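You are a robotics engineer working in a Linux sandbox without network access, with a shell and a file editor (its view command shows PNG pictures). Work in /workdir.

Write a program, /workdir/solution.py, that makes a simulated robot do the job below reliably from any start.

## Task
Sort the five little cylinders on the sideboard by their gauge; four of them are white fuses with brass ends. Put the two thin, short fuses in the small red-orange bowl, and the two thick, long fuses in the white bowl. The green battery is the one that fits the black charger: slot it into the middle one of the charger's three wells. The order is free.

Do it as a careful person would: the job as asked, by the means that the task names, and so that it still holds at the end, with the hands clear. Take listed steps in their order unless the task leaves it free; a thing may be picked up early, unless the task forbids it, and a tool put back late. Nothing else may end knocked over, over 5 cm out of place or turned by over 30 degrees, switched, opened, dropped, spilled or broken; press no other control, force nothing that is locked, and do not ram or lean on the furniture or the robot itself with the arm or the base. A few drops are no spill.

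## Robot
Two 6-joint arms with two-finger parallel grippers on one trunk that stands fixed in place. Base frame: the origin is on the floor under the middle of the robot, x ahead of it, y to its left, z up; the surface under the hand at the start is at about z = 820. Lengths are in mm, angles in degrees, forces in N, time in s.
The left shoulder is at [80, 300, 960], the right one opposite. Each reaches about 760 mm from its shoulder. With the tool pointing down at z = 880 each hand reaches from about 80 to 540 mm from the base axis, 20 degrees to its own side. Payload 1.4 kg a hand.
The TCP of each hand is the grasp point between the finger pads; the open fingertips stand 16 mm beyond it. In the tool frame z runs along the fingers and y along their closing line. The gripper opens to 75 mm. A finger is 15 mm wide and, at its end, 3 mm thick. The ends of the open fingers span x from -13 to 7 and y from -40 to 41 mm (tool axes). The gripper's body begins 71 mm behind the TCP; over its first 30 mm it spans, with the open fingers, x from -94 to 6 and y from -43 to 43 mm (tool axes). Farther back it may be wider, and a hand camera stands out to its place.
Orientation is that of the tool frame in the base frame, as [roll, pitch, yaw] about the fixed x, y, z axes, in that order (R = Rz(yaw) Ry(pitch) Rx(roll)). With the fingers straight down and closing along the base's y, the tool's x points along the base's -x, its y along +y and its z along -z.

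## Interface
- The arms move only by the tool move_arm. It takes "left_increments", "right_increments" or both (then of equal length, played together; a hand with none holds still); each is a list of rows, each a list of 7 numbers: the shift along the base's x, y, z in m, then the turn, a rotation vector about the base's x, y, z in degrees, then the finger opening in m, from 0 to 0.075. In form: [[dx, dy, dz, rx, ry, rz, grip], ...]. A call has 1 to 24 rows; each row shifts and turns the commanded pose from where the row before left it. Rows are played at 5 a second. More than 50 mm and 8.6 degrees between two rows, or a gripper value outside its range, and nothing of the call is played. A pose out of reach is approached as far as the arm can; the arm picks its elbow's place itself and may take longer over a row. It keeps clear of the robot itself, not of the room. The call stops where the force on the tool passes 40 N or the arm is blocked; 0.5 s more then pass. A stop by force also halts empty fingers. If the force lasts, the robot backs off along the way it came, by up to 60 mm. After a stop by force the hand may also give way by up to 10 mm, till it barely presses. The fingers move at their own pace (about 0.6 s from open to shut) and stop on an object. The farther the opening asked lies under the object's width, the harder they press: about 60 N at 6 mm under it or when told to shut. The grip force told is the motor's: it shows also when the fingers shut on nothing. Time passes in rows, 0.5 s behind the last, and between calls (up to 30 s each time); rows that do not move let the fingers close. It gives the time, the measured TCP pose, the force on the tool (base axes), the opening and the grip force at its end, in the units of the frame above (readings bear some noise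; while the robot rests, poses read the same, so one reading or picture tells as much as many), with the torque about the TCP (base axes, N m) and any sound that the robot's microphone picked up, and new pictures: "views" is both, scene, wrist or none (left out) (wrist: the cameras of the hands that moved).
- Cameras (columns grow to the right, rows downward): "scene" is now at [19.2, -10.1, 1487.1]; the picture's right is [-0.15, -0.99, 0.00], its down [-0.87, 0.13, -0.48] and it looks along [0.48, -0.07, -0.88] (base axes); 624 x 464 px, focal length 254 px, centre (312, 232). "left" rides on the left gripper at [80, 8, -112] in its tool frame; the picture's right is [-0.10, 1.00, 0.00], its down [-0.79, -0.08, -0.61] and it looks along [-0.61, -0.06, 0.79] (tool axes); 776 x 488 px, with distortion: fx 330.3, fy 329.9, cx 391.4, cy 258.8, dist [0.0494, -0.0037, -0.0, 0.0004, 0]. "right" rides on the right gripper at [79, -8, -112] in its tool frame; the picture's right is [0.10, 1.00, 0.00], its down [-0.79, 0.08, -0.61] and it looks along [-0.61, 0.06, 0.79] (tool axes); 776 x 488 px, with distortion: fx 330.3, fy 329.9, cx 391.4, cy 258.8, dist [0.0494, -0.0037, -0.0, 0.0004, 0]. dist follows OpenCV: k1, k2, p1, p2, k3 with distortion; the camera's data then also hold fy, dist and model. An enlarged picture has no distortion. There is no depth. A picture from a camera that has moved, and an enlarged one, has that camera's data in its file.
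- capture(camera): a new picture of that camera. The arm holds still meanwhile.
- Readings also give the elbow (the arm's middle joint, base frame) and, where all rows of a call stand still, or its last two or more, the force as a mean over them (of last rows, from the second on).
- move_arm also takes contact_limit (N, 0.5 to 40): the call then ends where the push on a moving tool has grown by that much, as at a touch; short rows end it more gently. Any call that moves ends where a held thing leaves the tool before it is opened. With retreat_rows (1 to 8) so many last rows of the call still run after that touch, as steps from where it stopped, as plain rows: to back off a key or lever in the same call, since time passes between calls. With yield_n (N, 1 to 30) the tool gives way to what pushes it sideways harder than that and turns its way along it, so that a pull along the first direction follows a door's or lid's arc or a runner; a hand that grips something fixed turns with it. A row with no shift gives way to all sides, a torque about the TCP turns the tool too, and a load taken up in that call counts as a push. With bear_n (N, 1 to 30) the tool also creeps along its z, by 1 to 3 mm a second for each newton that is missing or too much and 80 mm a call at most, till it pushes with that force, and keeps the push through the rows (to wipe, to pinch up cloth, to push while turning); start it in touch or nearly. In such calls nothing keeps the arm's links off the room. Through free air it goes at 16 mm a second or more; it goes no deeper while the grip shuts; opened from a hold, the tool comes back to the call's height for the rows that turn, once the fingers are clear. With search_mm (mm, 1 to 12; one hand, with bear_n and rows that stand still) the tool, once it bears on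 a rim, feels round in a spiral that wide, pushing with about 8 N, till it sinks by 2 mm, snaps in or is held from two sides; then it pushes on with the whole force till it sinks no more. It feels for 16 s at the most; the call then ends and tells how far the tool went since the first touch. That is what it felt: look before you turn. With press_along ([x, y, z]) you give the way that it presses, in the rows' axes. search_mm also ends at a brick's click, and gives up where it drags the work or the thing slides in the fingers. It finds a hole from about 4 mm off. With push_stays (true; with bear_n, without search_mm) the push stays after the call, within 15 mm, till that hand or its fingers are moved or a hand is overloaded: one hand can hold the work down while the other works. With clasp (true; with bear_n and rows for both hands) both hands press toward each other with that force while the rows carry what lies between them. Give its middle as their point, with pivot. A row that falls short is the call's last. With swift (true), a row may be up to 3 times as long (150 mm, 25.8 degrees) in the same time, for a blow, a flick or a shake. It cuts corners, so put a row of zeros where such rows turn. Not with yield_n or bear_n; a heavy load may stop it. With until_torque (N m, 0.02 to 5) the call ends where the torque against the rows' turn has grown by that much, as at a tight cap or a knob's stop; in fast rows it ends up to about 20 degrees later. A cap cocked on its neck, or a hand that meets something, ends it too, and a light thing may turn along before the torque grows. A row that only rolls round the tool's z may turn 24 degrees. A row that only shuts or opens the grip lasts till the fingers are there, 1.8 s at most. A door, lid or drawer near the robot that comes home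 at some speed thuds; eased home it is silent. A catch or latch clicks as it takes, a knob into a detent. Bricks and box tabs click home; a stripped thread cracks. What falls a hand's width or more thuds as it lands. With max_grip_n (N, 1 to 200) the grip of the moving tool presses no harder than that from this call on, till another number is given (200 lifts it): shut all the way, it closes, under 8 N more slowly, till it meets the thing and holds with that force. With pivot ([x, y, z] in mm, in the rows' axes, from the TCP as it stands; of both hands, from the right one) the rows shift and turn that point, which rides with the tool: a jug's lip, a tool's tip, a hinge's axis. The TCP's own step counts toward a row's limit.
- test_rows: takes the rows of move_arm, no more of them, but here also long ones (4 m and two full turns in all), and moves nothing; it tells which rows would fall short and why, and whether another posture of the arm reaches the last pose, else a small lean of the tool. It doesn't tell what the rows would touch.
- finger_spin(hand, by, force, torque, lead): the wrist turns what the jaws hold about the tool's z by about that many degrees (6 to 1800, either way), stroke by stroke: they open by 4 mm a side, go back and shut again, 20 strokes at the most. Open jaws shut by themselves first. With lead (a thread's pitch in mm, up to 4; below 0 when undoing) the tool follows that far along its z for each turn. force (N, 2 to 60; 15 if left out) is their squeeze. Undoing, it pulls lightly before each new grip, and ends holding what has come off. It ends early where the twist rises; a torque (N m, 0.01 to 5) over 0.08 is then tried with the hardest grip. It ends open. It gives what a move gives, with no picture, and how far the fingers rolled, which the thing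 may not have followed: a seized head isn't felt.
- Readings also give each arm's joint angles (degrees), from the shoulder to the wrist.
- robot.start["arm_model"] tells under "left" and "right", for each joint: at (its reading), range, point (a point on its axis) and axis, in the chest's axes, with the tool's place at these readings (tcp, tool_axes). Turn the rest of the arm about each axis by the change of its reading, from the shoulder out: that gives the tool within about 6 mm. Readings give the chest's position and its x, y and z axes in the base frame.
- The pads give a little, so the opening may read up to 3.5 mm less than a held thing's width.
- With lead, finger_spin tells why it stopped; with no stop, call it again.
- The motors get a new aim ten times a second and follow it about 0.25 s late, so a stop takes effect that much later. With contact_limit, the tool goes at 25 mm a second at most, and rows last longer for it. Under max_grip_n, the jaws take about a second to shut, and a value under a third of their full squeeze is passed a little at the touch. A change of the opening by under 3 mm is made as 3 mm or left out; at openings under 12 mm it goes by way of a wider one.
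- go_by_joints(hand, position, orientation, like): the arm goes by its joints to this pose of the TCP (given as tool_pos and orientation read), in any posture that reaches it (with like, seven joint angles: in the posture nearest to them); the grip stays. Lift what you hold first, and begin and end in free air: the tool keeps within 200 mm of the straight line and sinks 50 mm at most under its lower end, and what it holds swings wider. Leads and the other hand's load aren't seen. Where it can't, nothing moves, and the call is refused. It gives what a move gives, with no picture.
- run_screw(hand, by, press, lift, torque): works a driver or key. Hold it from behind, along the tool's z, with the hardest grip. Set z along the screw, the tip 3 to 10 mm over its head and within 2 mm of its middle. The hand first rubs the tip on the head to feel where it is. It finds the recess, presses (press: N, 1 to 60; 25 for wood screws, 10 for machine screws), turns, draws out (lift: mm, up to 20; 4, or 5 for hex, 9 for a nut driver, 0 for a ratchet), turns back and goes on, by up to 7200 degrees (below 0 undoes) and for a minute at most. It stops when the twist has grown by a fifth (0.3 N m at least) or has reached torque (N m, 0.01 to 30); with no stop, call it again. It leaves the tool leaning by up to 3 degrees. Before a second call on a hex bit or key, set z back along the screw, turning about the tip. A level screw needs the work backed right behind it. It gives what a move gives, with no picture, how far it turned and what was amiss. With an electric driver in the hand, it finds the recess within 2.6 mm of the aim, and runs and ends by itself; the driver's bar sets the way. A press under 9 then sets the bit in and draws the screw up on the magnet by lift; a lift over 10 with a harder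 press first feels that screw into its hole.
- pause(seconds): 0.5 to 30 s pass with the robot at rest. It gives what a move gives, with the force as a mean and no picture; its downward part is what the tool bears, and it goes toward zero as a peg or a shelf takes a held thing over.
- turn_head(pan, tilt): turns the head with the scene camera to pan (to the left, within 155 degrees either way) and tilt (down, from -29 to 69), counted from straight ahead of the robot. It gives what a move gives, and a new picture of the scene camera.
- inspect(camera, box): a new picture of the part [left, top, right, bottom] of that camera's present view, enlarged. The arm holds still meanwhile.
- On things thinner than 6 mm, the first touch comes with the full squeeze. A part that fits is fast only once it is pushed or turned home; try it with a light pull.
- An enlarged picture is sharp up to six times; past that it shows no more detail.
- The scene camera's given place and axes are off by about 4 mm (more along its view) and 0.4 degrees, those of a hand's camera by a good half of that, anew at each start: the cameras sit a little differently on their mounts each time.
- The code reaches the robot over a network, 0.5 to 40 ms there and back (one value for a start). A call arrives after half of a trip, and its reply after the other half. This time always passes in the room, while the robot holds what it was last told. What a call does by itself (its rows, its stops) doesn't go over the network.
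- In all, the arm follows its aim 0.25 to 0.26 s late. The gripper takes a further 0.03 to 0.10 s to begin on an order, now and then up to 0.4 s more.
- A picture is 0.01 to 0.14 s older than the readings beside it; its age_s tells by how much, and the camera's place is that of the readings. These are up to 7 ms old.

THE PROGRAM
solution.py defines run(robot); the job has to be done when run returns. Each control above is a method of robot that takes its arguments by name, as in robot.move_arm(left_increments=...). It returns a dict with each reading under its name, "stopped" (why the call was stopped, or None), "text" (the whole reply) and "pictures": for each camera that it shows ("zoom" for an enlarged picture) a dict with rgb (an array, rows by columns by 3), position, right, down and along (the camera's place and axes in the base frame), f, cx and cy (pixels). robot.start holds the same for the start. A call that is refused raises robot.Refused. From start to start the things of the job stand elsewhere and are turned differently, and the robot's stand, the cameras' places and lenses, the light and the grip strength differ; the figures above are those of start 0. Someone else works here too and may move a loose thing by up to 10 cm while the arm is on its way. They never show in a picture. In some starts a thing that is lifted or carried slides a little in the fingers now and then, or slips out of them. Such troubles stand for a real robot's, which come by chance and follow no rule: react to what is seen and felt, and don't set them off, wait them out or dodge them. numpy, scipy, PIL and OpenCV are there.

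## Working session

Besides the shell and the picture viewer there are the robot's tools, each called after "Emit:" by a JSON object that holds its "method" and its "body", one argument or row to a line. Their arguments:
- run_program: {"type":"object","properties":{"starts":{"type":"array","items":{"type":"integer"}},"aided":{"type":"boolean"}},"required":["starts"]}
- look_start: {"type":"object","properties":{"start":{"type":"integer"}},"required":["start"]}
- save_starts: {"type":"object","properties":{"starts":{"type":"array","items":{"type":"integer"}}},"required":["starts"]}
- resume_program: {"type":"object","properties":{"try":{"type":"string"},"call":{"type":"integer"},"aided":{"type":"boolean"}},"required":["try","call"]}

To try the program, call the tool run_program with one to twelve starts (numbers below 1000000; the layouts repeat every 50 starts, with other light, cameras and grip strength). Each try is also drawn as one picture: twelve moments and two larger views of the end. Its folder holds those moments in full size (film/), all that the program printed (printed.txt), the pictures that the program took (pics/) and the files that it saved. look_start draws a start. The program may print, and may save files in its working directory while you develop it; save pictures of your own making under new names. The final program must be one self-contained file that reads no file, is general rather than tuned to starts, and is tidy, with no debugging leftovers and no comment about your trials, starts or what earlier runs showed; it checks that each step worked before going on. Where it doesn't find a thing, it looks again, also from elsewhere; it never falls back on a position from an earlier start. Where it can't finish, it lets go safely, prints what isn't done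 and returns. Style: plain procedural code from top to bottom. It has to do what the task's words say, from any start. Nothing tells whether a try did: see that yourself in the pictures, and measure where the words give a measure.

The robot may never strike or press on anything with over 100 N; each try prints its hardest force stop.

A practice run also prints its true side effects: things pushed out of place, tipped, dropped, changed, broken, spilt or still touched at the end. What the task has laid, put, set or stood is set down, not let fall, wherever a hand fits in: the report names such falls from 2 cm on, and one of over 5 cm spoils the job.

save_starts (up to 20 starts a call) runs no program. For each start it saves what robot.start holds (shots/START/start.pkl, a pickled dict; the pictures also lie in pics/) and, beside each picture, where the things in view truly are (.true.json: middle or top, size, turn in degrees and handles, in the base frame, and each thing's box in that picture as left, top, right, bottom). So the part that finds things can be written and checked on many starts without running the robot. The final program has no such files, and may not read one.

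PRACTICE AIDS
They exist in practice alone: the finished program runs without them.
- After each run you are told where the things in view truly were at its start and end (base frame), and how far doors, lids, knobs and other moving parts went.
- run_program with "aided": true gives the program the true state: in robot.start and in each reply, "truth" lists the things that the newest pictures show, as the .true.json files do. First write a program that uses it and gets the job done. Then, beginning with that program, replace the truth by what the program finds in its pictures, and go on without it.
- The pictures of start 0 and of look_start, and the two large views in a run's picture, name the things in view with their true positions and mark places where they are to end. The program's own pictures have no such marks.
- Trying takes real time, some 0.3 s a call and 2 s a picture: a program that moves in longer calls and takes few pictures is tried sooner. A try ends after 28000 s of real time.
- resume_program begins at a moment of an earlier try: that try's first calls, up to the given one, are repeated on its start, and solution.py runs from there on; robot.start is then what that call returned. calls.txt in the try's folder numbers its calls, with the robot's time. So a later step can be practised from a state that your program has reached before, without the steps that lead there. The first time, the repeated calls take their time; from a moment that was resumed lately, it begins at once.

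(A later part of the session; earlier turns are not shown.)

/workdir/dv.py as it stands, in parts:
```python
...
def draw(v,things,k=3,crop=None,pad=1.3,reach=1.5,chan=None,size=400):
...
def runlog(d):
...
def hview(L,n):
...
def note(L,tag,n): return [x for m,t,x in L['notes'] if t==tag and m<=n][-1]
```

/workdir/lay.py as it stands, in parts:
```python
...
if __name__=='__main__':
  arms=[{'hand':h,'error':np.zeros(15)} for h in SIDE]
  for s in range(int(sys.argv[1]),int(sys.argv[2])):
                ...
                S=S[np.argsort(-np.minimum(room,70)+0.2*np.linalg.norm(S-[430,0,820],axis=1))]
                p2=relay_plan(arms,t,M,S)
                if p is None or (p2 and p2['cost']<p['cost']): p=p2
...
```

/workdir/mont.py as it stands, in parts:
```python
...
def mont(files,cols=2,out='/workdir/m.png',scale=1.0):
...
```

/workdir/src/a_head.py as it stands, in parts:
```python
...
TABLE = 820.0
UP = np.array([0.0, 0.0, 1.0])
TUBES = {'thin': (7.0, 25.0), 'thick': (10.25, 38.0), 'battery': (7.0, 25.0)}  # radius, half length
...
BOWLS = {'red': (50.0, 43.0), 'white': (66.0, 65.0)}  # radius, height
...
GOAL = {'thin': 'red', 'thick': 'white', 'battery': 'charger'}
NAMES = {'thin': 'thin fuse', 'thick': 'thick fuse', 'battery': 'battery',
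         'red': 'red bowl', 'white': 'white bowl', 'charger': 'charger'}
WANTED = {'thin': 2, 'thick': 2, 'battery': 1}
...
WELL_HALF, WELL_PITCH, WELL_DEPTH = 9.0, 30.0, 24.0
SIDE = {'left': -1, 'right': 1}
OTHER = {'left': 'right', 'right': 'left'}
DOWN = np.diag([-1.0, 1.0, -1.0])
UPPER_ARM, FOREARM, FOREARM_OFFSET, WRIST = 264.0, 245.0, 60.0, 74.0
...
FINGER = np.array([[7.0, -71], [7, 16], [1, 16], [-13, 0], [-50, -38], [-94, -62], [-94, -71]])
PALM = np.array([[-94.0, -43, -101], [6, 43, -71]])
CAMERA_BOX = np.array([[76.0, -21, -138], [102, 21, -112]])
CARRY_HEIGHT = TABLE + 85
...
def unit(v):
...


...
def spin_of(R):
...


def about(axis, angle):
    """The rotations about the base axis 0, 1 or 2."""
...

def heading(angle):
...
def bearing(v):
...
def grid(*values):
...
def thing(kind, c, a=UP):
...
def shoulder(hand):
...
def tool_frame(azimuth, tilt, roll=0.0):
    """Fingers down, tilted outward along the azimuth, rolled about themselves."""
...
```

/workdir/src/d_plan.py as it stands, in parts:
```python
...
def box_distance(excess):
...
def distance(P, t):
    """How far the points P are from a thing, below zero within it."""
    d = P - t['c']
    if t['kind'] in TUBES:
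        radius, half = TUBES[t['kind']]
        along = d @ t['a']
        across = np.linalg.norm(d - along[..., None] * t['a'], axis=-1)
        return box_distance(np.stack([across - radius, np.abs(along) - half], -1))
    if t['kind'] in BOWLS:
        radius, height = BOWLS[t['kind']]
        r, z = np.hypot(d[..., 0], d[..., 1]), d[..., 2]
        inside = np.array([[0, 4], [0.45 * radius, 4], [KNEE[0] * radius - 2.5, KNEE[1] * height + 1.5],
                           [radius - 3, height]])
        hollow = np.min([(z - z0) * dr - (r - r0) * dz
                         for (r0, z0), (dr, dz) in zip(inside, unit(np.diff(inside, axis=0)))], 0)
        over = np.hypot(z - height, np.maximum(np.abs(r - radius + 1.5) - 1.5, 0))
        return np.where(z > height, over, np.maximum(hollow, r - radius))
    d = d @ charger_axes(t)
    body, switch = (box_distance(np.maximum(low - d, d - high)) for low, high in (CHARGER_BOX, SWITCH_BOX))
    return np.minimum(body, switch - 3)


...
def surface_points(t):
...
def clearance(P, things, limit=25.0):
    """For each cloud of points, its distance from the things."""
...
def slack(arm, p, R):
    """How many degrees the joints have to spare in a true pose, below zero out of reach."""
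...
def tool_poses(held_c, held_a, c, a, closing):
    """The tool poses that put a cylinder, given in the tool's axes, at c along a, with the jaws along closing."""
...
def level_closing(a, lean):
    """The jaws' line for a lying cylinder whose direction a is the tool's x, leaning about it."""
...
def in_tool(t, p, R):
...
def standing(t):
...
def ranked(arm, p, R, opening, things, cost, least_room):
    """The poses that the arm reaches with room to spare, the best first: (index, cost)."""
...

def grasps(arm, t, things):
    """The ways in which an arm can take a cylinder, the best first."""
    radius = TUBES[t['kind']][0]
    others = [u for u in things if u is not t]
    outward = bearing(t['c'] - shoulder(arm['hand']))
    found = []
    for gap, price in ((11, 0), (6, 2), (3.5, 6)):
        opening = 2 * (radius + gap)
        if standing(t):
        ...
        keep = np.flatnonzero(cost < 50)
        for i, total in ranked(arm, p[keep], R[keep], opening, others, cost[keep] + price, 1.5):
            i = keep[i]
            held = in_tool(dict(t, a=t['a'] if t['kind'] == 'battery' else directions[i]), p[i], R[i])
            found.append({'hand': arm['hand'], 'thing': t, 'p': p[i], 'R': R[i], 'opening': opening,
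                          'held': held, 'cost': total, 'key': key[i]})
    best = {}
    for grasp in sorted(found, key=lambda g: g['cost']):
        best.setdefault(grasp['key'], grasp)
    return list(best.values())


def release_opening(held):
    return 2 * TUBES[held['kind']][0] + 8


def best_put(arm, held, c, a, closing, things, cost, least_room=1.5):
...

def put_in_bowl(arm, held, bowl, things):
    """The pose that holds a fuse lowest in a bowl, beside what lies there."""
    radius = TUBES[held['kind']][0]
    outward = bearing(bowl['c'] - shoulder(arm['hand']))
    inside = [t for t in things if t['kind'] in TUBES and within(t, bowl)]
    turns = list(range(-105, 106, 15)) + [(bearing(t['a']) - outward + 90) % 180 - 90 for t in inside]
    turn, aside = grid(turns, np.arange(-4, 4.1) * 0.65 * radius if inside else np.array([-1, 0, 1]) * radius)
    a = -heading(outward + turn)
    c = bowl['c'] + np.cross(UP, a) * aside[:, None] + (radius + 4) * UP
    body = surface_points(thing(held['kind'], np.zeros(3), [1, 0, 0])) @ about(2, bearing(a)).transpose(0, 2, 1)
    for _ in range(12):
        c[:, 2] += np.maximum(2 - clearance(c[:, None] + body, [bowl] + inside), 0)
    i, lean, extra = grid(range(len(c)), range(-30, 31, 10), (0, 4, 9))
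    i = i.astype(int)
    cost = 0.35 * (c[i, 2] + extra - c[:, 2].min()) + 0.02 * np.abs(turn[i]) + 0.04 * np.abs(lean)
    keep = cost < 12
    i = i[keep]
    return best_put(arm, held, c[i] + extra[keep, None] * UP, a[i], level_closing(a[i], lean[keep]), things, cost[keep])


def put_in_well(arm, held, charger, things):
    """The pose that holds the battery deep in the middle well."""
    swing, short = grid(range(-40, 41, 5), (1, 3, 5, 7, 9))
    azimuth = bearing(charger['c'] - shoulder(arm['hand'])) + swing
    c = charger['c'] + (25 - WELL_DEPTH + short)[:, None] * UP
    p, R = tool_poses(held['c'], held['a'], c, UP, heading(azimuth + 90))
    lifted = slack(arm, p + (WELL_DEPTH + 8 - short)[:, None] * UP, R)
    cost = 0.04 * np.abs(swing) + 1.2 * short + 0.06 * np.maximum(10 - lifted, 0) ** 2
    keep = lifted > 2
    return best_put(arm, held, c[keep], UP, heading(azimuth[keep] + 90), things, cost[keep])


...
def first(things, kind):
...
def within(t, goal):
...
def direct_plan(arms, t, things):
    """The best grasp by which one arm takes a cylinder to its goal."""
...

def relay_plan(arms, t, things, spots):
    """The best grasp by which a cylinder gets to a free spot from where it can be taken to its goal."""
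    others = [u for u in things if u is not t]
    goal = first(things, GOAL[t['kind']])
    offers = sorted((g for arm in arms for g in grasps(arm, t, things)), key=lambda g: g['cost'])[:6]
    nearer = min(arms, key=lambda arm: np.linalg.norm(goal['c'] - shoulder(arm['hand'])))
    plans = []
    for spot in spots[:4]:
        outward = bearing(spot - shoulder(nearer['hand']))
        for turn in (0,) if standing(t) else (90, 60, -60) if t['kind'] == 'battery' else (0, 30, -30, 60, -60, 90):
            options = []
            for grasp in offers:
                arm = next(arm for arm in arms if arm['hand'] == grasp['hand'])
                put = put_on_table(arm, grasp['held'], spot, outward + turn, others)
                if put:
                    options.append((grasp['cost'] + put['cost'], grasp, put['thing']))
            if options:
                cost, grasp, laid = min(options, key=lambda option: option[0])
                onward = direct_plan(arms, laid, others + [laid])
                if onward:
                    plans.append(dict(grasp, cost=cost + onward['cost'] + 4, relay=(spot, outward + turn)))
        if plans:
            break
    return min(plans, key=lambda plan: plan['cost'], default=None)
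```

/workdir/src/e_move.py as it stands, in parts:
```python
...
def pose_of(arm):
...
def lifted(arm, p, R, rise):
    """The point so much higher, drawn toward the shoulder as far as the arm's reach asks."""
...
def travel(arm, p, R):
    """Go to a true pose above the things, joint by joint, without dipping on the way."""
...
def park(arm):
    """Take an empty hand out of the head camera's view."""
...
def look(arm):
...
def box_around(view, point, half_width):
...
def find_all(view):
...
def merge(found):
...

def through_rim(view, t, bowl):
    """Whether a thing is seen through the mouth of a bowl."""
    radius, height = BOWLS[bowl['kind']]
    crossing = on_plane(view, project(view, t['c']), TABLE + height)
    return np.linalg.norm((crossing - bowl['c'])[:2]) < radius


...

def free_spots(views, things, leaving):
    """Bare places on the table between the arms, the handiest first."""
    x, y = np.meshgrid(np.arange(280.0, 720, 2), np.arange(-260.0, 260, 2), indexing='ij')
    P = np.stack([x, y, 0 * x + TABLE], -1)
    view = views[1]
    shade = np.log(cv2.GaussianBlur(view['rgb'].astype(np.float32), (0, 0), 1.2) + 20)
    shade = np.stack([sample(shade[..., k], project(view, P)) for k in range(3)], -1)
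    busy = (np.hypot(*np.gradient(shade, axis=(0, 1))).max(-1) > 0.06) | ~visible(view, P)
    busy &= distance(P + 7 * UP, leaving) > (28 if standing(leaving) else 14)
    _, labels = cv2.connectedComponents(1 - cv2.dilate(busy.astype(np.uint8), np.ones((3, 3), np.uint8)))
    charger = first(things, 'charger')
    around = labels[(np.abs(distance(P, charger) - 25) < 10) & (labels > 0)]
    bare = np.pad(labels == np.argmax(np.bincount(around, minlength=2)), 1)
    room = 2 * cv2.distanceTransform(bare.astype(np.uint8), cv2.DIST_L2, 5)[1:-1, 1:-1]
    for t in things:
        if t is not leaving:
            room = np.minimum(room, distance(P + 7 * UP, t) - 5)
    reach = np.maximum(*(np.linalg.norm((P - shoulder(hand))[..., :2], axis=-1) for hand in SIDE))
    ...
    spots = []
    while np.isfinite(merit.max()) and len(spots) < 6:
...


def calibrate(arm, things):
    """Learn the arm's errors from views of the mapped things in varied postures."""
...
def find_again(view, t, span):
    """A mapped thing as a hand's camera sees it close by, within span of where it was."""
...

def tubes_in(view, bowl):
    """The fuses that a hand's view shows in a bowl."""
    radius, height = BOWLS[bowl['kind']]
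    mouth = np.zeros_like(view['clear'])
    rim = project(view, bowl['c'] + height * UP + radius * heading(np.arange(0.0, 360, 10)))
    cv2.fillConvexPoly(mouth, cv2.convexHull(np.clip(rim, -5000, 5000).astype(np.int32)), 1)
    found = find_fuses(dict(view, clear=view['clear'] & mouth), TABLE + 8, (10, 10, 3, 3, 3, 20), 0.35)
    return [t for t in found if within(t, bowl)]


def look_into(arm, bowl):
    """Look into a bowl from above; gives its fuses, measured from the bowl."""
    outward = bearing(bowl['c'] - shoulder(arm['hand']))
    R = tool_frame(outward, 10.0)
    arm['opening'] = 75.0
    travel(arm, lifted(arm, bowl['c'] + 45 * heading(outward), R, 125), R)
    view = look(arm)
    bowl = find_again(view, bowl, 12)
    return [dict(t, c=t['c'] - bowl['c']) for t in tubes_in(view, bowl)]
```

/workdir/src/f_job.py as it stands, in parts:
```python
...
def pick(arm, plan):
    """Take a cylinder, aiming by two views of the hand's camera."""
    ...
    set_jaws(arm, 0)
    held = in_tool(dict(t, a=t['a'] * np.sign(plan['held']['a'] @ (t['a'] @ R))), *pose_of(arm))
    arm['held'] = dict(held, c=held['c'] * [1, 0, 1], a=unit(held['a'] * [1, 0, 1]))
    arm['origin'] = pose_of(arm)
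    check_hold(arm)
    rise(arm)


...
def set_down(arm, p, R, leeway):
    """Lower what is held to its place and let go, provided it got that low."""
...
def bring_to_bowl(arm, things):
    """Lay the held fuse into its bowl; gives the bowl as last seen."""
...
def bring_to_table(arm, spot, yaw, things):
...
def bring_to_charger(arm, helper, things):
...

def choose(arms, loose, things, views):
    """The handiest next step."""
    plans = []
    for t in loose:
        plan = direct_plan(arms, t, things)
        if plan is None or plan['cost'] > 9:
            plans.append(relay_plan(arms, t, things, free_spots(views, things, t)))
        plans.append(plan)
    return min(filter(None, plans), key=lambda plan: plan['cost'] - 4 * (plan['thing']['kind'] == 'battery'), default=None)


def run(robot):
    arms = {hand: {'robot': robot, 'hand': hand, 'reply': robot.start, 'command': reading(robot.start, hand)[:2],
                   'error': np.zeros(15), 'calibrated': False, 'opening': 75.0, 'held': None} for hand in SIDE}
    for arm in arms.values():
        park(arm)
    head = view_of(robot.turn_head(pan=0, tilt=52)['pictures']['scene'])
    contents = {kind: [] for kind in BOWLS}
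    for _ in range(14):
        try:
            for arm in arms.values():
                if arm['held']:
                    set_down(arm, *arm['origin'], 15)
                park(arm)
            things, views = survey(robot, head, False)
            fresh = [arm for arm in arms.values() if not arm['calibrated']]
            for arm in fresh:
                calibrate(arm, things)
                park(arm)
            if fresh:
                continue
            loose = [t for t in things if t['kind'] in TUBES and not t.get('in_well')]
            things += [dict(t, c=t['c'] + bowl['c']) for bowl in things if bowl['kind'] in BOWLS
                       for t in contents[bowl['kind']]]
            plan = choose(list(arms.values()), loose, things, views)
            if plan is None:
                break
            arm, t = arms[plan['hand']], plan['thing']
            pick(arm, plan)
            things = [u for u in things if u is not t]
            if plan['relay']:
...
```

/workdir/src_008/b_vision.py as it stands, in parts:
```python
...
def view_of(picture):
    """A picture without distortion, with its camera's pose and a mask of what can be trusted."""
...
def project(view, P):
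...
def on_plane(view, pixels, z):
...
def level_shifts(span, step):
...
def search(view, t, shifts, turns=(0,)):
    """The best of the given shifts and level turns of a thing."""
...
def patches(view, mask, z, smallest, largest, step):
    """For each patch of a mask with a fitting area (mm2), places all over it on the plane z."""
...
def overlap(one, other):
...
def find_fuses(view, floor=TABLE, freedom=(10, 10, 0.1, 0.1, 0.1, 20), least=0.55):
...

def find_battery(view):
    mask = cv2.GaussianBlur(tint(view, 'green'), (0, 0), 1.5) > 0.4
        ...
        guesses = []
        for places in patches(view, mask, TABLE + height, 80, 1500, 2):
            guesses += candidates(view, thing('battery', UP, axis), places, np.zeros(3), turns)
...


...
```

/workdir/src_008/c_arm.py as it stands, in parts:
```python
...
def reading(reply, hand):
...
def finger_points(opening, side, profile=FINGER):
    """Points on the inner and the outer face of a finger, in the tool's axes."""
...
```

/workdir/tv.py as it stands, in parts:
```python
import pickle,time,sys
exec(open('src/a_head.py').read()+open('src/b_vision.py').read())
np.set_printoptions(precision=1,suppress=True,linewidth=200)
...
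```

View /workdir/runs/009_start0/film.png

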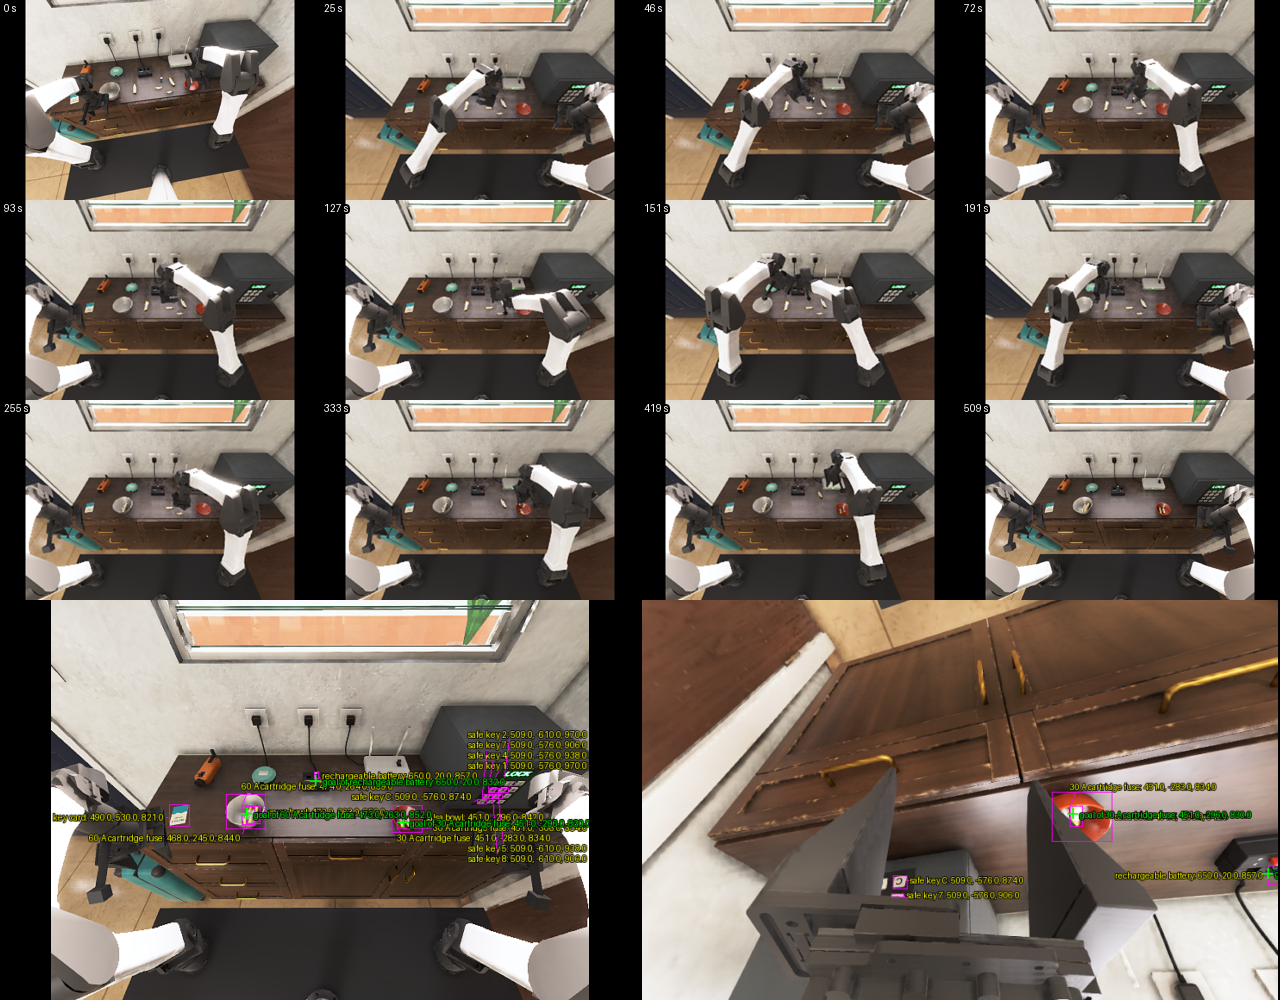

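```bash
cd /workdir && ls -la --time-style=full-iso runs/009_start0 runs/009_start0/pics | cut -c24-120 | head -40; ls runs/009_start0/pics/*.png | wc -l; head -60 runs/009_start0/calls.txt | cut -c1-140; ls -la --time-style=full-iso runs | cut -c24-120
```

```text
nt    4096 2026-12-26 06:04:37.267238977 +0000 .
nt    4096 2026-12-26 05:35:49.967166122 +0000 ..
nt    4981 1970-01-01 00:00:00.000000000 +0000 calls.txt
nt    4096 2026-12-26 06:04:37.151238972 +0000 film
nt 1552965 1970-01-01 00:00:00.000000000 +0000 film.png
nt 1197677 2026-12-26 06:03:59.415237380 +0000 log.pkl
nt   14550 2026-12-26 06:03:59.399237380 +0000 out.txt
nt    4096 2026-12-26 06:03:56.367985684 +0000 pics
nt      44 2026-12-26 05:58:27.447223378 +0000 printed.txt
nt   64873 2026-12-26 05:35:49.969739889 +0000 solution.py



t   4096 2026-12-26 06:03:56.367985684 +0000 .
t   4096 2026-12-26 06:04:37.267238977 +0000 ..
t    271 1970-01-01 00:00:00.000000000 +0000 000_left.json
t 558716 1970-01-01 00:00:00.000000000 +0000 000_left.png
t    272 1970-01-01 00:00:00.000000000 +0000 000_right.json
t 431836 1970-01-01 00:00:00.000000000 +0000 000_right.png
t    195 1970-01-01 00:00:00.000000000 +0000 000_scene.json
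t 422818 1970-01-01 00:00:00.000000000 +0000 000_scene.png
t    192 1970-01-01 00:00:00.000000000 +0000 006_scene.json
t 419394 1970-01-01 00:00:00.000000000 +0000 006_scene.png
t    193 1970-01-01 00:00:00.000000000 +0000 007_zoom.json
t 358584 1970-01-01 00:00:00.000000000 +0000 007_zoom.png
t    193 1970-01-01 00:00:00.000000000 +0000 008_zoom.json
t 351613 1970-01-01 00:00:00.000000000 +0000 008_zoom.png
t    193 1970-01-01 00:00:00.000000000 +0000 009_zoom.json
t 358737 1970-01-01 00:00:00.000000000 +0000 009_zoom.png
t    268 1970-01-01 00:00:00.000000000 +0000 013_left.json
t 573073 1970-01-01 00:00:00.000000000 +0000 013_left.png
t    272 1970-01-01 00:00:00.000000000 +0000 016_left.json
t 545517 1970-01-01 00:00:00.000000000 +0000 016_left.png
t    270 1970-01-01 00:00:00.000000000 +0000 019_left.json
t 540134 1970-01-01 00:00:00.000000000 +0000 019_left.png
t    271 1970-01-01 00:00:00.000000000 +0000 021_left.json
t 540875 1970-01-01 00:00:00.000000000 +0000 021_left.png
t    272 1970-01-01 00:00:00.000000000 +0000 024_left.json
77
1 1.1 s move_arm
2 3.5 s move_arm
3 4.8 s move_arm
4 7.9 s move_arm
5 9.0 s turn_head
6 9.0 s inspect
7 9.1 s inspect
8 9.1 s inspect
9 17.7 s move_arm
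10 19.6 s move_arm
11 20.6 s move_arm
12 24.8 s move_arm
13 25.8 s move_arm
14 31.2 s move_arm
15 32.1 s move_arm
16 35.6 s move_arm
17 36.5 s move_arm
18 39.9 s move_arm
19 40.8 s move_arm
20 46.3 s move_arm
21 47.2 s move_arm
22 51.5 s move_arm
23 52.4 s move_arm
24 58.8 s move_arm
25 62.1 s move_arm
26 67.4 s move_arm
27 68.3 s move_arm
28 72.5 s move_arm
29 73.4 s move_arm
30 78.9 s move_arm
31 79.8 s move_arm
32 82.3 s move_arm
33 83.3 s move_arm
34 86.1 s move_arm
35 87.0 s move_arm
36 92.6 s move_arm
37 93.5 s move_arm
38 97.8 s move_arm
39 98.7 s move_arm
40 105.0 s move_arm
41 107.2 s move_arm
42 107.2 s inspect
43 107.2 s inspect
44 107.2 s inspect
45 120.2 s move_arm
46 121.1 s move_arm
47 122.8 s move_arm
48 124.9 s move_arm
49 125.8 s move_arm
50 126.6 s move_arm
51 127.8 s move_arm
52 129.0 s move_arm
53 129.8 s move_arm
54 131.1 s move_arm
55 133.2 s move_arm
56 134.1 s move_arm
57 137.1 s move_arm
58 138.0 s move_arm
59 143.3 s move_arm
60 144.9 s move_arm

nt 4096 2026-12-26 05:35:49.967166122 +0000 .
nt 4096 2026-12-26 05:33:21.539159862 +0000 ..
nt 4096 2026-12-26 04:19:48.418973724 +0000 002_start1
nt 4096 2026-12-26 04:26:58.086991846 +0000 004_start0
nt 4096 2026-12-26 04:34:38.127011250 +0000 005_start0
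nt 4096 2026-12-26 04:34:44.627011524 +0000 005_start1
nt 4096 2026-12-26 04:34:45.383011556 +0000 005_start11
nt 4096 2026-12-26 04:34:42.443011432 +0000 005_start8
nt 4096 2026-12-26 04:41:43.755029202 +0000 006_start0
nt 4096 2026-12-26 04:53:06.067057981 +0000 007_start0
nt 4096 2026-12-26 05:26:50.691143376 +0000 008_start0
nt 4096 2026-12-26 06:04:37.267238977 +0000 009_start0
```

```bash
cd /workdir && for d in runs/00[4-9]*; do echo $d $(stat -c %y $d/solution.py | cut -c12-19) $(stat -c %y $d/pics | cut -c12-19) $(stat -c %y $d | cut -c12-19) $(tail -1 $d/calls.txt) pics $(ls $d/pics/*.png | wc -l); done; stat -c '%n %z' runs/009_start0/pics/*.png | awk '{print substr($1,22), substr($3,1,8)}' | paste - - - - ; nproc; free -m
```

```text
runs/004_start0 04:26:14 04:26:49 04:26:58 15 15.6 s move_arm pics 23
runs/005_start0 04:31:36 04:34:19 04:34:38 73 95.3 s move_arm pics 30
runs/005_start1 04:31:40 04:34:27 04:34:44 73 97.7 s move_arm pics 30
runs/005_start11 04:31:38 04:34:26 04:34:45 73 96.4 s move_arm pics 30
runs/005_start8 04:31:37 04:34:24 04:34:42 73 96.6 s move_arm pics 30
runs/006_start0 04:40:14 04:41:31 04:41:43 31 36.6 s move_arm pics 11
runs/007_start0 04:48:02 04:52:48 04:53:06 168 135.8 s inspect pics 28
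runs/008_start0 05:17:14 05:25:15 05:26:50 75 157.7 s move_arm pics 32
runs/009_start0 05:35:49 06:03:56 06:04:37 246 508.6 s inspect pics 77
000_left.png 05:35:50	000_right.png 05:35:50	000_scene.png 05:35:50	006_scene.png 05:36:21
007_zoom.png 05:36:22	008_zoom.png 05:36:23	009_zoom.png 05:36:25	013_left.png 05:37:06
016_left.png 05:37:26	019_left.png 05:37:50	021_left.png 05:38:09	024_left.png 05:38:27
027_left.png 05:38:54	030_left.png 05:39:15	036_right.png 05:40:13	039_right.png 05:40:32
042_right.png 05:40:58	044_right.png 05:41:14	047_right.png 05:41:29	050_right.png 05:41:51
053_right.png 05:42:13	057_zoom.png 05:42:45	058_zoom.png 05:42:47	059_zoom.png 05:42:48
062_right.png 05:43:39	065_right.png 05:43:54	076_right.png 05:44:47	081_right.png 05:45:35
082_zoom.png 05:45:37	083_left.png 05:45:44	084_zoom.png 05:45:46	088_right.png 05:46:06
090_zoom.png 05:46:09	091_left.png 05:46:16	092_zoom.png 05:46:18	113_zoom.png 05:48:02
114_zoom.png 05:48:04	115_zoom.png 05:48:05	119_left.png 05:48:44	122_left.png 05:48:56
131_left.png 05:49:36	142_left.png 05:50:22	144_zoom.png 05:50:36	145_zoom.png 05:50:37
146_zoom.png 05:50:38	150_right.png 05:52:04	153_right.png 05:52:15	161_right.png 05:52:51
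170_right.png 05:53:32	173_zoom.png 05:53:42	174_zoom.png 05:53:43	175_zoom.png 05:53:44
179_right.png 05:55:00	182_right.png 05:55:12	193_right.png 05:56:01	202_right.png 05:56:40
205_zoom.png 05:56:53	206_zoom.png 05:56:54	207_zoom.png 05:56:55	210_right.png 05:58:14
213_right.png 05:58:27	216_zoom.png 05:58:44	217_zoom.png 05:58:45	218_zoom.png 05:58:46
222_right.png 06:00:08	225_right.png 06:00:19	236_right.png 06:00:58	249_zoom.png 06:01:44
250_zoom.png 06:01:45	251_zoom.png 06:01:46	255_left.png 06:02:18	258_left.png 06:02:29
270_left.png 06:03:14	279_left.png 06:03:44	281_zoom.png 06:03:54	282_zoom.png 06:03:55
283_zoom.png 06:03:56			
2
               total        used        free      shared  buff/cache   available
Mem:            3984         313        3687          13         202        3671
Swap:              0           0           0
```

```bash
cd /workdir && cat > q.py <<'EOF'
from dv import *
L=runlog('009')
ims=[]
for n in (116,234,242,162,171):
    v=hview(L,n);b,r=note(L,'tubes_in',n)
    ims.append(draw(v,r,crop=b,pad=1.0,size=420,reach=0))
    if n in (242,): ims.append(draw(v,[],crop=b,pad=1.0,size=420,chan='brass'))
mont(ims,3)
import cProfile,pstats
cv2.setNumThreads(1)
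views=[hview(L,n) for n in (6,7,8)]
t0=time.process_time();w=time.time()
pr=cProfile.Profile();pr.enable()
found=[t for v in views for t in find_all(v)]
pr.disable();print(time.process_time()-t0,time.time()-w)
pstats.Stats(pr).sort_stats('cumtime').print_stats(14)
EOF
python3 q.py | cut -c1-150
```

```text
5.064644447 5.1097025871276855
         2761058 function calls (2760786 primitive calls) in 5.110 seconds

   Ordered by: cumulative time
   List reduced from 326 to 14 due to restriction <14>

   ncalls  tottime  percall  cumtime  percall filename:lineno(function)
        3    0.001    0.000    5.110    1.703 <string>:1009(find_all)
     2057    0.026    0.000    4.307    0.002 <string>:381(candidates)
     1992    0.023    0.000    4.201    0.002 <string>:358(search)
     2006    0.315    0.000    4.148    0.002 <string>:283(likeness)
        3    0.003    0.001    3.163    1.054 <string>:412(find_fuses)
     2048    0.025    0.000    1.632    0.001 <string>:253(outline)
     5322    0.354    0.000    1.208    0.000 <string>:197(tube_outline)
    19536    0.019    0.000    1.119    0.000 <string>:161(sample)
        3    0.001    0.000    0.919    0.306 <string>:433(find_bowls)
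    21128    0.914    0.000    0.914    0.000 <string>:150(project)
        3    0.001    0.000    0.853    0.284 <string>:444(find_charger)
    19536    0.761    0.000    0.761    0.000 {built-in method scipy.ndimage._nd_image.geometric_transform}
     6476    0.022    0.000    0.597    0.000 <string>:165(visible)
```

View /workdir/m.png

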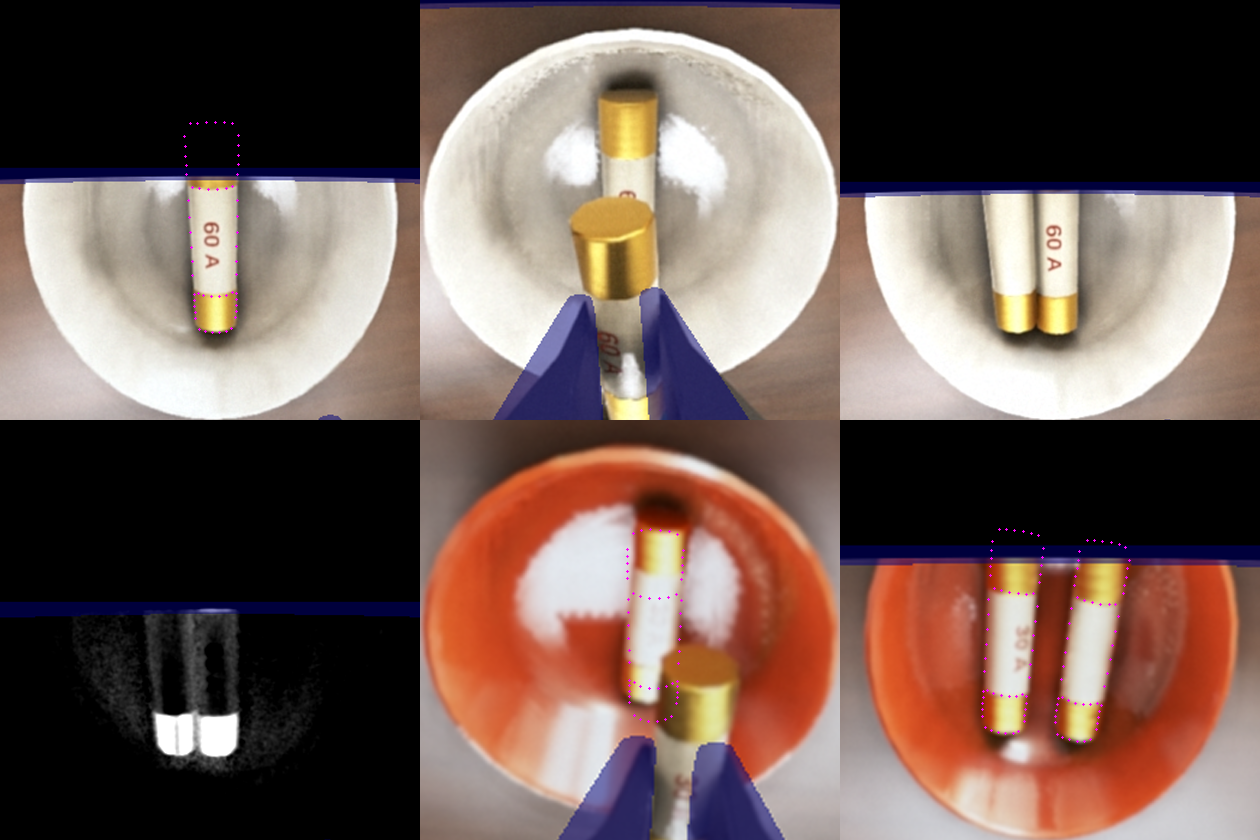

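```bash
cd /workdir && python3 - <<'EOF'
def sub(f,a,b):
    s=open(f).read(); assert s.count(a)==1,(f,a,s.count(a)); open(f,'w').write(s.replace(a,b))
def cut(f,a,b,new):
    s=open(f).read(); i=s.index(a); j=s.index(b,i) if b else len(s); open(f,'w').write(s[:i]+new+s[j:])

# ---- planning
f='src/d_plan.py'
sub(f,"return box_distance(np.stack([across - radius, np.abs(along) - half], -1))","return box_distance(np.stack([across - radius, np.abs(along) - half], -1)) + t.get('gives_way', 0)")
cut(f,"def grasps(","def release_opening",'''def upright_grips(arm, t):
    """Poses that take the standing battery by its upper end: places, axes, costs, pitches."""
    tilt, swing = grid(range(25, 61, 5), range(-60, 61, 15))
    R = tool_frame(bearing(t['c'] - shoulder(arm['hand'])) + swing, tilt)
    return t['c'] + 16 * UP - R @ [0, 0, 4], R, 0.03 * np.abs(swing), tilt


def lying_grips(t, opening, twist):
    """Poses that take a lying cylinder, with the jaws twisted about the vertical: places, axes, costs, pitches."""
    radius = TUBES[t['kind']][0]
    flip, pitch, lean, offset = grid((-1, 1), range(-30, 56, 5), range(-20, 21, 5), (-16, -8, 0, 8, 16))
    a = flip[:, None] * (about(2, twist) @ t['a'])
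    p, R = tool_poses(np.array([0.5, 0, 8.5]), about(1, pitch)[..., 0], t['c'] + np.outer(offset * flip, t['a']),
                      a, level_closing(a, lean))
    tips = np.vstack([finger_points(opening, side, FINGER[1:3]) for side in (-1, 1)])
    raised = np.cross(R[..., 1], a)
    lowest = p[:, 2] + (tips @ R[:, 2].T).min(0)
    p = p + raised * ((t['c'][2] - radius + 1 - lowest) / raised[:, 2])[:, None]
    grip = -np.einsum('nij,kj,ni->nk', R, tips, raised).min(1) - np.sum((p - t['c']) * raised, 1)
    cost = (0.04 * np.abs(pitch - 10) + 0.08 * np.abs(lean) + 0.15 * np.abs(offset) + 0.2 * abs(twist)
            + np.maximum(5.5 - grip, 0) ** 2)
    by_plus_end = (t['kind'] == 'battery') & (twist == 0) & (pitch == -30) & (flip == -1) & (offset == -16)
    keep = (grip > 2) & ((np.abs(offset) < 1.2 * radius) | by_plus_end)
    return p[keep], R[keep], cost[keep], (pitch - 100 * by_plus_end)[keep]


def grasps(arm, t, things, twists=(0,)):
    """The ways in which an arm can take a cylinder, the best for each pitch, the best first."""
    found = []
    for twist in twists:
        obstacles = [u for u in things if u is not t] + [dict(t, gives_way=3)] * (twist != 0)
        for gap, price in ((11, 0), (6, 2), (3.5, 6)):
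            opening = 2 * (TUBES[t['kind']][0] + gap) + 0.6 * abs(twist)
            p, R, cost, pitch = upright_grips(arm, t) if standing(t) else lying_grips(t, opening, twist)
            for plan in arm['failed']:
                if overlap(plan['thing'], t):
                    cost = cost + 8 * (np.linalg.norm(spin_of(R @ plan['R'].T), axis=1) < 12)
            for i, total in ranked(arm, p, R, opening, obstacles, cost + price, 1.5):
                found.append({'hand': arm['hand'], 'thing': t, 'p': p[i], 'R': R[i], 'opening': opening,
                              'cost': total, 'pitch': pitch[i]})
    best = {}
    for grasp in sorted(found, key=lambda g: g['cost']):
        best.setdefault(grasp['pitch'], grasp)
    return [dict(grasp, held=gripped(t, grasp['p'], grasp['R'])) for grasp in best.values()]


def gripped(t, p, R):
    """A cylinder in the tool's axes, once the jaws have centred it."""
    held = in_tool(t, p, R)
    way = 1 if t['kind'] == 'battery' else np.sign(held['a'][0])
    return thing(t['kind'], held['c'] * [1, 0, 1], way * held['a'] * [1, 0, 1])


''')
cut(f,"def put_in_bowl(","def put_in_well",'''def put_in_bowl(arm, held, bowl, things):
    """The pose that holds a fuse lowest in a bowl, beside what lies there; the fingers may brush that aside."""
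    radius = TUBES[held['kind']][0]
    outward = bearing(bowl['c'] - shoulder(arm['hand']))
    inside = [t for t in things if t['kind'] in TUBES and within(t, bowl)]
    turns = list(range(-105, 106, 15)) + [(bearing(t['a']) - outward + 90) % 180 - 90 for t in inside]
    turn, aside = grid(turns, np.arange(-6, 6.1) * 0.45 * radius if inside else np.array([-1, 0, 1]) * radius)
    a = -heading(outward + turn)
    c = bowl['c'] + np.cross(UP, a) * aside[:, None] + (radius + 4) * UP
    body = surface_points(thing(held['kind'], np.zeros(3), [1, 0, 0])) @ about(2, bearing(a)).transpose(0, 2, 1)
    for _ in range(12):
        c[:, 2] += np.maximum(1 - clearance(c[:, None] + body, [bowl] + inside), 0)
    i, lean, extra = grid(range(len(c)), range(-30, 31, 10), (0, 4, 9))
    i = i.astype(int)
    cost = 0.4 * (c[i, 2] + extra - c[:, 2].min()) + 0.02 * np.abs(turn[i]) + 0.04 * np.abs(lean)
    keep = cost < 10
    i = i[keep]
    things = [dict(t, gives_way=9) if within(t, bowl) else t for t in things]
    return best_put(arm, held, c[i] + extra[keep, None] * UP, a[i], level_closing(a[i], lean[keep]), things, cost[keep])


''')
sub(f,'''def relay_plan(arms, t, things, spots):''','''def relay_plan(arms, t, things, spots, twists):''')
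sub(f,'''for g in grasps(arm, t, things)), key''','''for g in grasps(arm, t, things, twists)), key''')

# ---- looking
f='src/e_move.py'
cut(f,"def tubes_in(",None,'''def tubes_in(view, bowl):
    """The cylinders that a hand's view shows in a bowl."""
    radius, height = BOWLS[bowl['kind']]
    mouth = np.zeros_like(view['clear'])
    rim = project(view, bowl['c'] + height * UP + radius * heading(np.arange(0.0, 360, 10)))
    cv2.fillConvexPoly(mouth, cv2.convexHull(np.clip(rim, -5000, 5000).astype(np.int32)), 1)
    view = dict(view, clear=view['clear'] & mouth)
    found = find_fuses(view, TABLE + 8, (10, 10, 3, 3, 3, 20), 0.38) + find_battery(view, TABLE + 8)
    return [t for t in merge(found) if within(t, bowl)]


def look_down(arm, point):
    """Look at a point on the table from as steeply above as the arm's reach allows."""
    outward = bearing(point - shoulder(arm['hand']))
    for tilt in range(-10, 41, 5):
        R = tool_frame(outward, tilt)
        p = point + 240 * (UP - np.tan(np.radians(tilt + 22)) * heading(outward)) - R @ CAMERA_BOX[1] * 1
        if slack(arm, p, R) > 4:
            break
    arm['opening'] = 75.0
    travel(arm, lifted(arm, p, R, 0), R)
    return look(arm)


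def look_into(arm, bowl):
    """The cylinders in a bowl, measured from the bowl."""
    view = look_down(arm, bowl['c'])
    bowl = find_again(view, bowl, 15)
    return [dict(t, c=t['c'] - bowl['c']) for t in tubes_in(view, bowl)]
''')
sub(f,"- R @ CAMERA_BOX[1] * 1","- R @ CAMERA")
sub('src/a_head.py',"CAMERA_BOX =","CAMERA = np.array([80.0, 0, -112])\nCAMERA_BOX =")
sub('src/b_vision.py',"def find_battery(view):","def find_battery(view, floor=TABLE):")
sub('src/b_vision.py',"patches(view, mask, TABLE + height, 80, 1500, 2)","patches(view, mask, floor + height, 80, 1500, 2)")

f='src/f_job.py'
sub(f,'''    held = in_tool(dict(t, a=t['a'] * np.sign(plan['held']['a'] @ (t['a'] @ R))), *pose_of(arm))
    arm['held'] = dict(held, c=held['c'] * [1, 0, 1], a=unit(held['a'] * [1, 0, 1]))
    arm['origin'] = pose_of(arm)
''','''    arm['origin'] = pose_of(arm)
    arm['held'] = gripped(t, *arm['origin'])
''')
cut(f,"def choose(",None,'''def choose(arms, loose, things, views):
    """The handiest next step: straight to the goal, by way of a free spot, or so with twisted jaws."""
    def cost(plan):
        return plan['cost'] - 4 * (plan['thing']['kind'] == 'battery')

    loose = [t for t in loose if first(things, GOAL[t['kind']])]
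    plans = [plan for plan in (direct_plan(arms, t, things) for t in loose) if plan]
    for twists, fair in (((0,), 9), ((-45, -30, -15, 15, 30, 45), 25)):
        if min(map(cost, plans), default=np.inf) > fair:
            relays = (relay_plan(arms, t, things, free_spots(views, things, t), twists) for t in loose)
            plans += [plan for plan in relays if plan]
    return min(plans, key=cost, default=None)


def nearest(arms, point):
    """The arm for looking at a point, with the other one out of its way."""
    near, far = sorted(arms, key=lambda arm: np.linalg.norm(point - shoulder(arm['hand'])))
    park(far)
    return near


def carry_out(arms, plan, things, contents):
    arm, helper = sorted(arms, key=lambda arm: arm['hand'] != plan['hand'])
    t = plan['thing']
    park(helper)
    pick(arm, plan)
    for bowl in things:
        if bowl['kind'] in BOWLS:
            contents[bowl['kind']] = [u for u in contents[bowl['kind']] if not overlap(dict(u, c=u['c'] + bowl['c']), t)]
    things = [u for u in things if u is not t]
    if plan['relay']:
        bring_to_table(arm, *plan['relay'], things)
    elif t['kind'] == 'battery':
        bring_to_charger(arm, helper, things)
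    else:
        bowl = bring_to_bowl(arm, things)
        contents[bowl['kind']] = look_into(nearest(arms, bowl['c']), bowl)


def with_contents(things, contents):
    return things + [dict(t, c=t['c'] + bowl['c']) for bowl in things if bowl['kind'] in BOWLS
                     for t in contents[bowl['kind']]]


def at_goal(t, things):
    goal = first(things, GOAL[t['kind']])
    return goal is not None and within(t, goal) and (t['kind'] != 'battery' or t.get('in_well', False))


def left_to_do(things):
    """The cylinders that are not at their goals, and the kinds of which too few are seen at theirs."""
    tubes = [t for t in things if t['kind'] in TUBES]
    done = [t['kind'] for t in tubes if at_goal(t, things)]
    return [t for t in tubes if not at_goal(t, things)], [kind for kind in WANTED if done.count(kind) < WANTED[kind]]


def stuck(things):
    """Whether work is left while no cylinder is known together with its goal."""
    loose, short = left_to_do(things)
    return bool(short) and not any(first(things, GOAL[t['kind']]) for t in loose)


def take_stock(robot, head, arms, contents):
    """Map the table; for what is missing look more widely, then into the bowls, then from the hands."""
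    things, views = survey(robot, head, False)
    if not all(first(things, goal) for goal in GOAL.values()) or stuck(with_contents(things, contents)):
        things, views = survey(robot, head, True)
    for arm in arms:
        if not arm['calibrated']:
            calibrate(arm, things)
            park(arm)
    for bowl in things:
        if bowl['kind'] in BOWLS and stuck(with_contents(things, contents)):
            contents[bowl['kind']] = look_into(nearest(arms, bowl['c']), bowl)
    for y, x in zip(*grid((300, 100, -100, -300), (470, 640))):
        if stuck(with_contents(things, contents)):
            point = np.array([x, y, TABLE])
            view = look_down(nearest(arms, point), point)
            things = merge(things + [dict(t, score=t['score'] - 1) for t in outside_bowls(view, find_all(view), things)])
    return with_contents(things, contents), views


def clear_away(arms):
    """Put back whatever is still held and take both hands off the table."""
    for arm in sorted(arms, key=lambda arm: arm['held'] is not None):
        if arm['held']:
            set_down(arm, *arm['origin'], 35)
        park(arm)


def run(robot):
    arms = [{'robot': robot, 'hand': hand, 'reply': robot.start, 'command': reading(robot.start, hand)[:2],
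             'error': np.zeros(15), 'calibrated': False, 'opening': 75.0, 'held': None, 'failed': []} for hand in SIDE]
    head = view_of(robot.turn_head(pan=0, tilt=52)['pictures']['scene'])
    contents = {kind: [] for kind in BOWLS}
    short, setbacks, idle = list(WANTED), 0, 0
    for _ in range(30):
        plan = None
        try:
            clear_away(arms)
            things, views = take_stock(robot, head, arms, contents)
            loose, short = left_to_do(things)
            if not short or setbacks >= 12:
                break
            plan = choose(arms, loose, things, views)
            idle = 0 if plan else idle + 1
            if idle == 2:
                break
            if plan:
                carry_out(arms, plan, things, contents)
        except (Trouble, robot.Refused) as trouble:
            print(f'Setback: {trouble}.')
            setbacks += 1
            for arm in arms:
                arm['command'] = reading(arm['reply'], arm['hand'])[:2]
                if plan and plan['hand'] == arm['hand']:
                    arm['failed'].append(plan)
    try:
        clear_away(arms)
    except (Trouble, robot.Refused) as trouble:
        print(f'The hands are not clear: {trouble}.')
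    for kind in short:
        print(f'Not done: not every {NAMES[kind]} is seen in the {NAMES[GOAL[kind]]}.')
    if not short:
        print('Done: the fuses are in their bowls and the battery is in the middle well.')
''')
f='src/e_move.py'
cut(f,"def through_rim(","def free_spots",'''def outside_bowls(view, found, things):
    """Those of the found things that are not cylinders seen through the mouth of a bowl."""
    def through_mouth(t, bowl):
        radius, height = BOWLS[bowl['kind']]
        crossing = on_plane(view, project(view, t['c']), TABLE + height)
        return np.linalg.norm((crossing - bowl['c'])[:2]) < radius

    bowls = [t for t in things if t['kind'] in BOWLS]
    return [t for t in found if t['kind'] not in TUBES or not any(through_mouth(t, bowl) for bowl in bowls)]


def survey(robot, head, wide):
    """Map the table from enlarged parts of the head camera's view; gives the things and the views."""
    parts = [(530, y, 255) for y in (290, -15, -320)]
    if wide:
        parts += [(x, y, 200) for x in (440, 700) for y in (420, 140, -140, -420)]
    views = [view_of(robot.inspect(camera='scene', box=box_around(head, np.array([x, y, TABLE]), half))
                     ['pictures']['zoom']) for x, y, half in parts]
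    found = [t for view in views for t in find_all(view)]
    found = outside_bowls(head, found, merge(found))
    charger = first(merge(found), 'charger')
    if charger:
        wells = [dict(thing('battery', charger['c'] + UP + y * np.cross(UP, charger['a'])), in_well=True)
                 for y in (0, -WELL_PITCH, WELL_PITCH)]
        wells = [search(view, t, level_shifts(3, 1)) for t in wells for view in views]
        found += [dict(t, score=t['score'] + 1) for t in wells if t['score'] > 0.6]
    return merge(found), views


''')
sub('src/a_head.py',"OTHER = {'left': 'right', 'right': 'left'}\n","")
sub('lay.py',"'error':np.zeros(15)}","'error':np.zeros(15),'failed':[]}")
sub('lay.py',"p2=relay_plan(arms,t,M,S)","p2=relay_plan(arms,t,M,S,(0,)) or relay_plan(arms,t,M,S,(-45,-30,-15,15,30,45))")
sub('lay.py',"p['key']","p['pitch']")
EOF
export OMP_NUM_THREADS=1; (python3 lay.py 0 15 > l0.txt &  python3 lay.py 15 30 > l1.txt; wait); cat l0.txt l1.txt
```

```text
0 [650.  20.] thin:r10/2 thin:r10/2 thic:rR15/5 thic:l10/0 batt:r60/3 4.7s
1 [700. -30.] thin:r10/3 thin:r40/5 thic:rR35/12 thic:l15/5 batt:r60/3 1.5s
2 [650. -30.] thin:r10/2 thin:r35/3 thic:l35/1 thic:l25/1 batt:l60/3 1.0s
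3 [700. -80.] thin:r25/2 thin:r45/7 thic:rR20/8 thic:l30/1 batt:r60/3 1.4s
4 [600.  20.] thin:r10/2 thin:r45/5 thic:l40/3 thic:l15/0 batt:l60/3 2.2s
5 [700.  20.] thin:r20/2 thin:r35/3 thic:rR50/15 thic:l10/0 batt:l60/3 2.3s
6 [600.  20.] thin:r25/2 thin:r10/2 thic:l40/3 thic:l10/0 batt:l60/3 2.0s
7 [650. -80.] thin:r25/2 thin:r10/2 thic:r45/6 thic:l35/1 batt:l60/3 1.4s
8 [650. -30.] thin:r10/2 thin:r0/3 thic:rR35/6 thic:l25/1 batt:r60/3 4.1s
9 [650. -30.] thin:r15/2 thin:r10/2 thic:r50/10 thic:l10/0 batt:l60/3 1.6s
10 [700.  20.] thin:r30/3 thin:lR35/7 thic:l35/1 thic:l25/1 batt:l60/3 2.7s
11 [650.  20.] thin:r10/2 thin:r20/2 thic:l35/2 thic:l25/1 batt:l60/3 2.6s
12 [650.  20.] thin:r20/3 thin:r40/5 thic:l30/5 thic:l10/0 batt:l60/3 1.8s
13 [650. -30.] thin:r10/2 thin:r10/2 thic:rR45/6 thic:l10/0 batt:l60/3 2.4s
14 [700. -30.] thin:r15/2 thin:r25/2 thic:rR30/6 thic:l10/0 batt:r60/4 2.1s
15 [700. -80.] thin:r25/5 thin:r15/2 thic:rR40/6 thic:l35/1 batt:r60/4 2.7s
16 [650. -30.] thin:r20/2 thin:r0/5 thic:rR30/6 thic:l10/0 batt:l60/3 3.5s
17 [600. -30.] thin:r10/2 thin:r10/2 thic:rR20/5 thic:l10/0 batt:l60/3 4.2s
18 [650. -30.] thin:r10/2 thin:r30/3 thic:rR20/5 thic:l10/0 batt:l60/3 2.1s
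19 [700.  20.] thin:r15/2 thin:r45/5 thic:l40/3 thic:l10/0 batt:l60/3 0.7s
20 [600.  20.] thin:r10/2 thin:r5/2 thic:rR10/4 thic:l10/0 batt:l60/3 4.0s
21 [600.  20.] thin:r10/2 thin:l50/8 thic:l20/1 thic:l25/1 batt:l60/3 1.6s
22 [650.  20.] thin:r10/2 thin:r50/7 thic:l35/1 thic:l10/0 batt:l60/3 1.1s
23 [650.  20.] thin:r40/3 thin:r30/3 thic:l30/1 thic:l10/1 batt:l60/3 0.9s
24 [600. -30.] thin:r10/2 thin:r10/2 thic:r35/1 thic:r35/2 batt:l55/3 2.3s
25 [600.  20.] thin:r10/2 thin:r5/2 thic:l45/10 thic:l10/0 batt:r60/3 2.1s
26 [600.  20.] thin:r10/2 thin:r35/3 thic:l15/0 thic:l10/0 batt:l60/3 1.6s
27 [700.  20.] thin:r30/3 thin:r35/4 thic:rR35/11 thic:l20/5 batt:l60/3 2.5s
28 [650. -30.] thin:r20/2 thin:r20/2 thic:l35/1 thic:l10/0 batt:l60/3 2.1s
29 [600.  20.] thin:r10/2 thin:r10/2 thic:l35/2 thic:l10/0 batt:l60/3 2.3s
```

```bash
cd /workdir && cat > q.py <<'EOF'
from dv import *
L=runlog('009')
ims=[]
for n in (46,49,63,65):
    v=hview(L,n);v['clear'][:]=1
    t=note(L,'again',n)[1] if n<60 else note(L,'battery',65)[0]
    ims.append(draw(v,[],crop=t,pad=1.4,size=400,reach=0))
mont(ims,4)
EOF
python3 q.py
```

```text
(no output)
```

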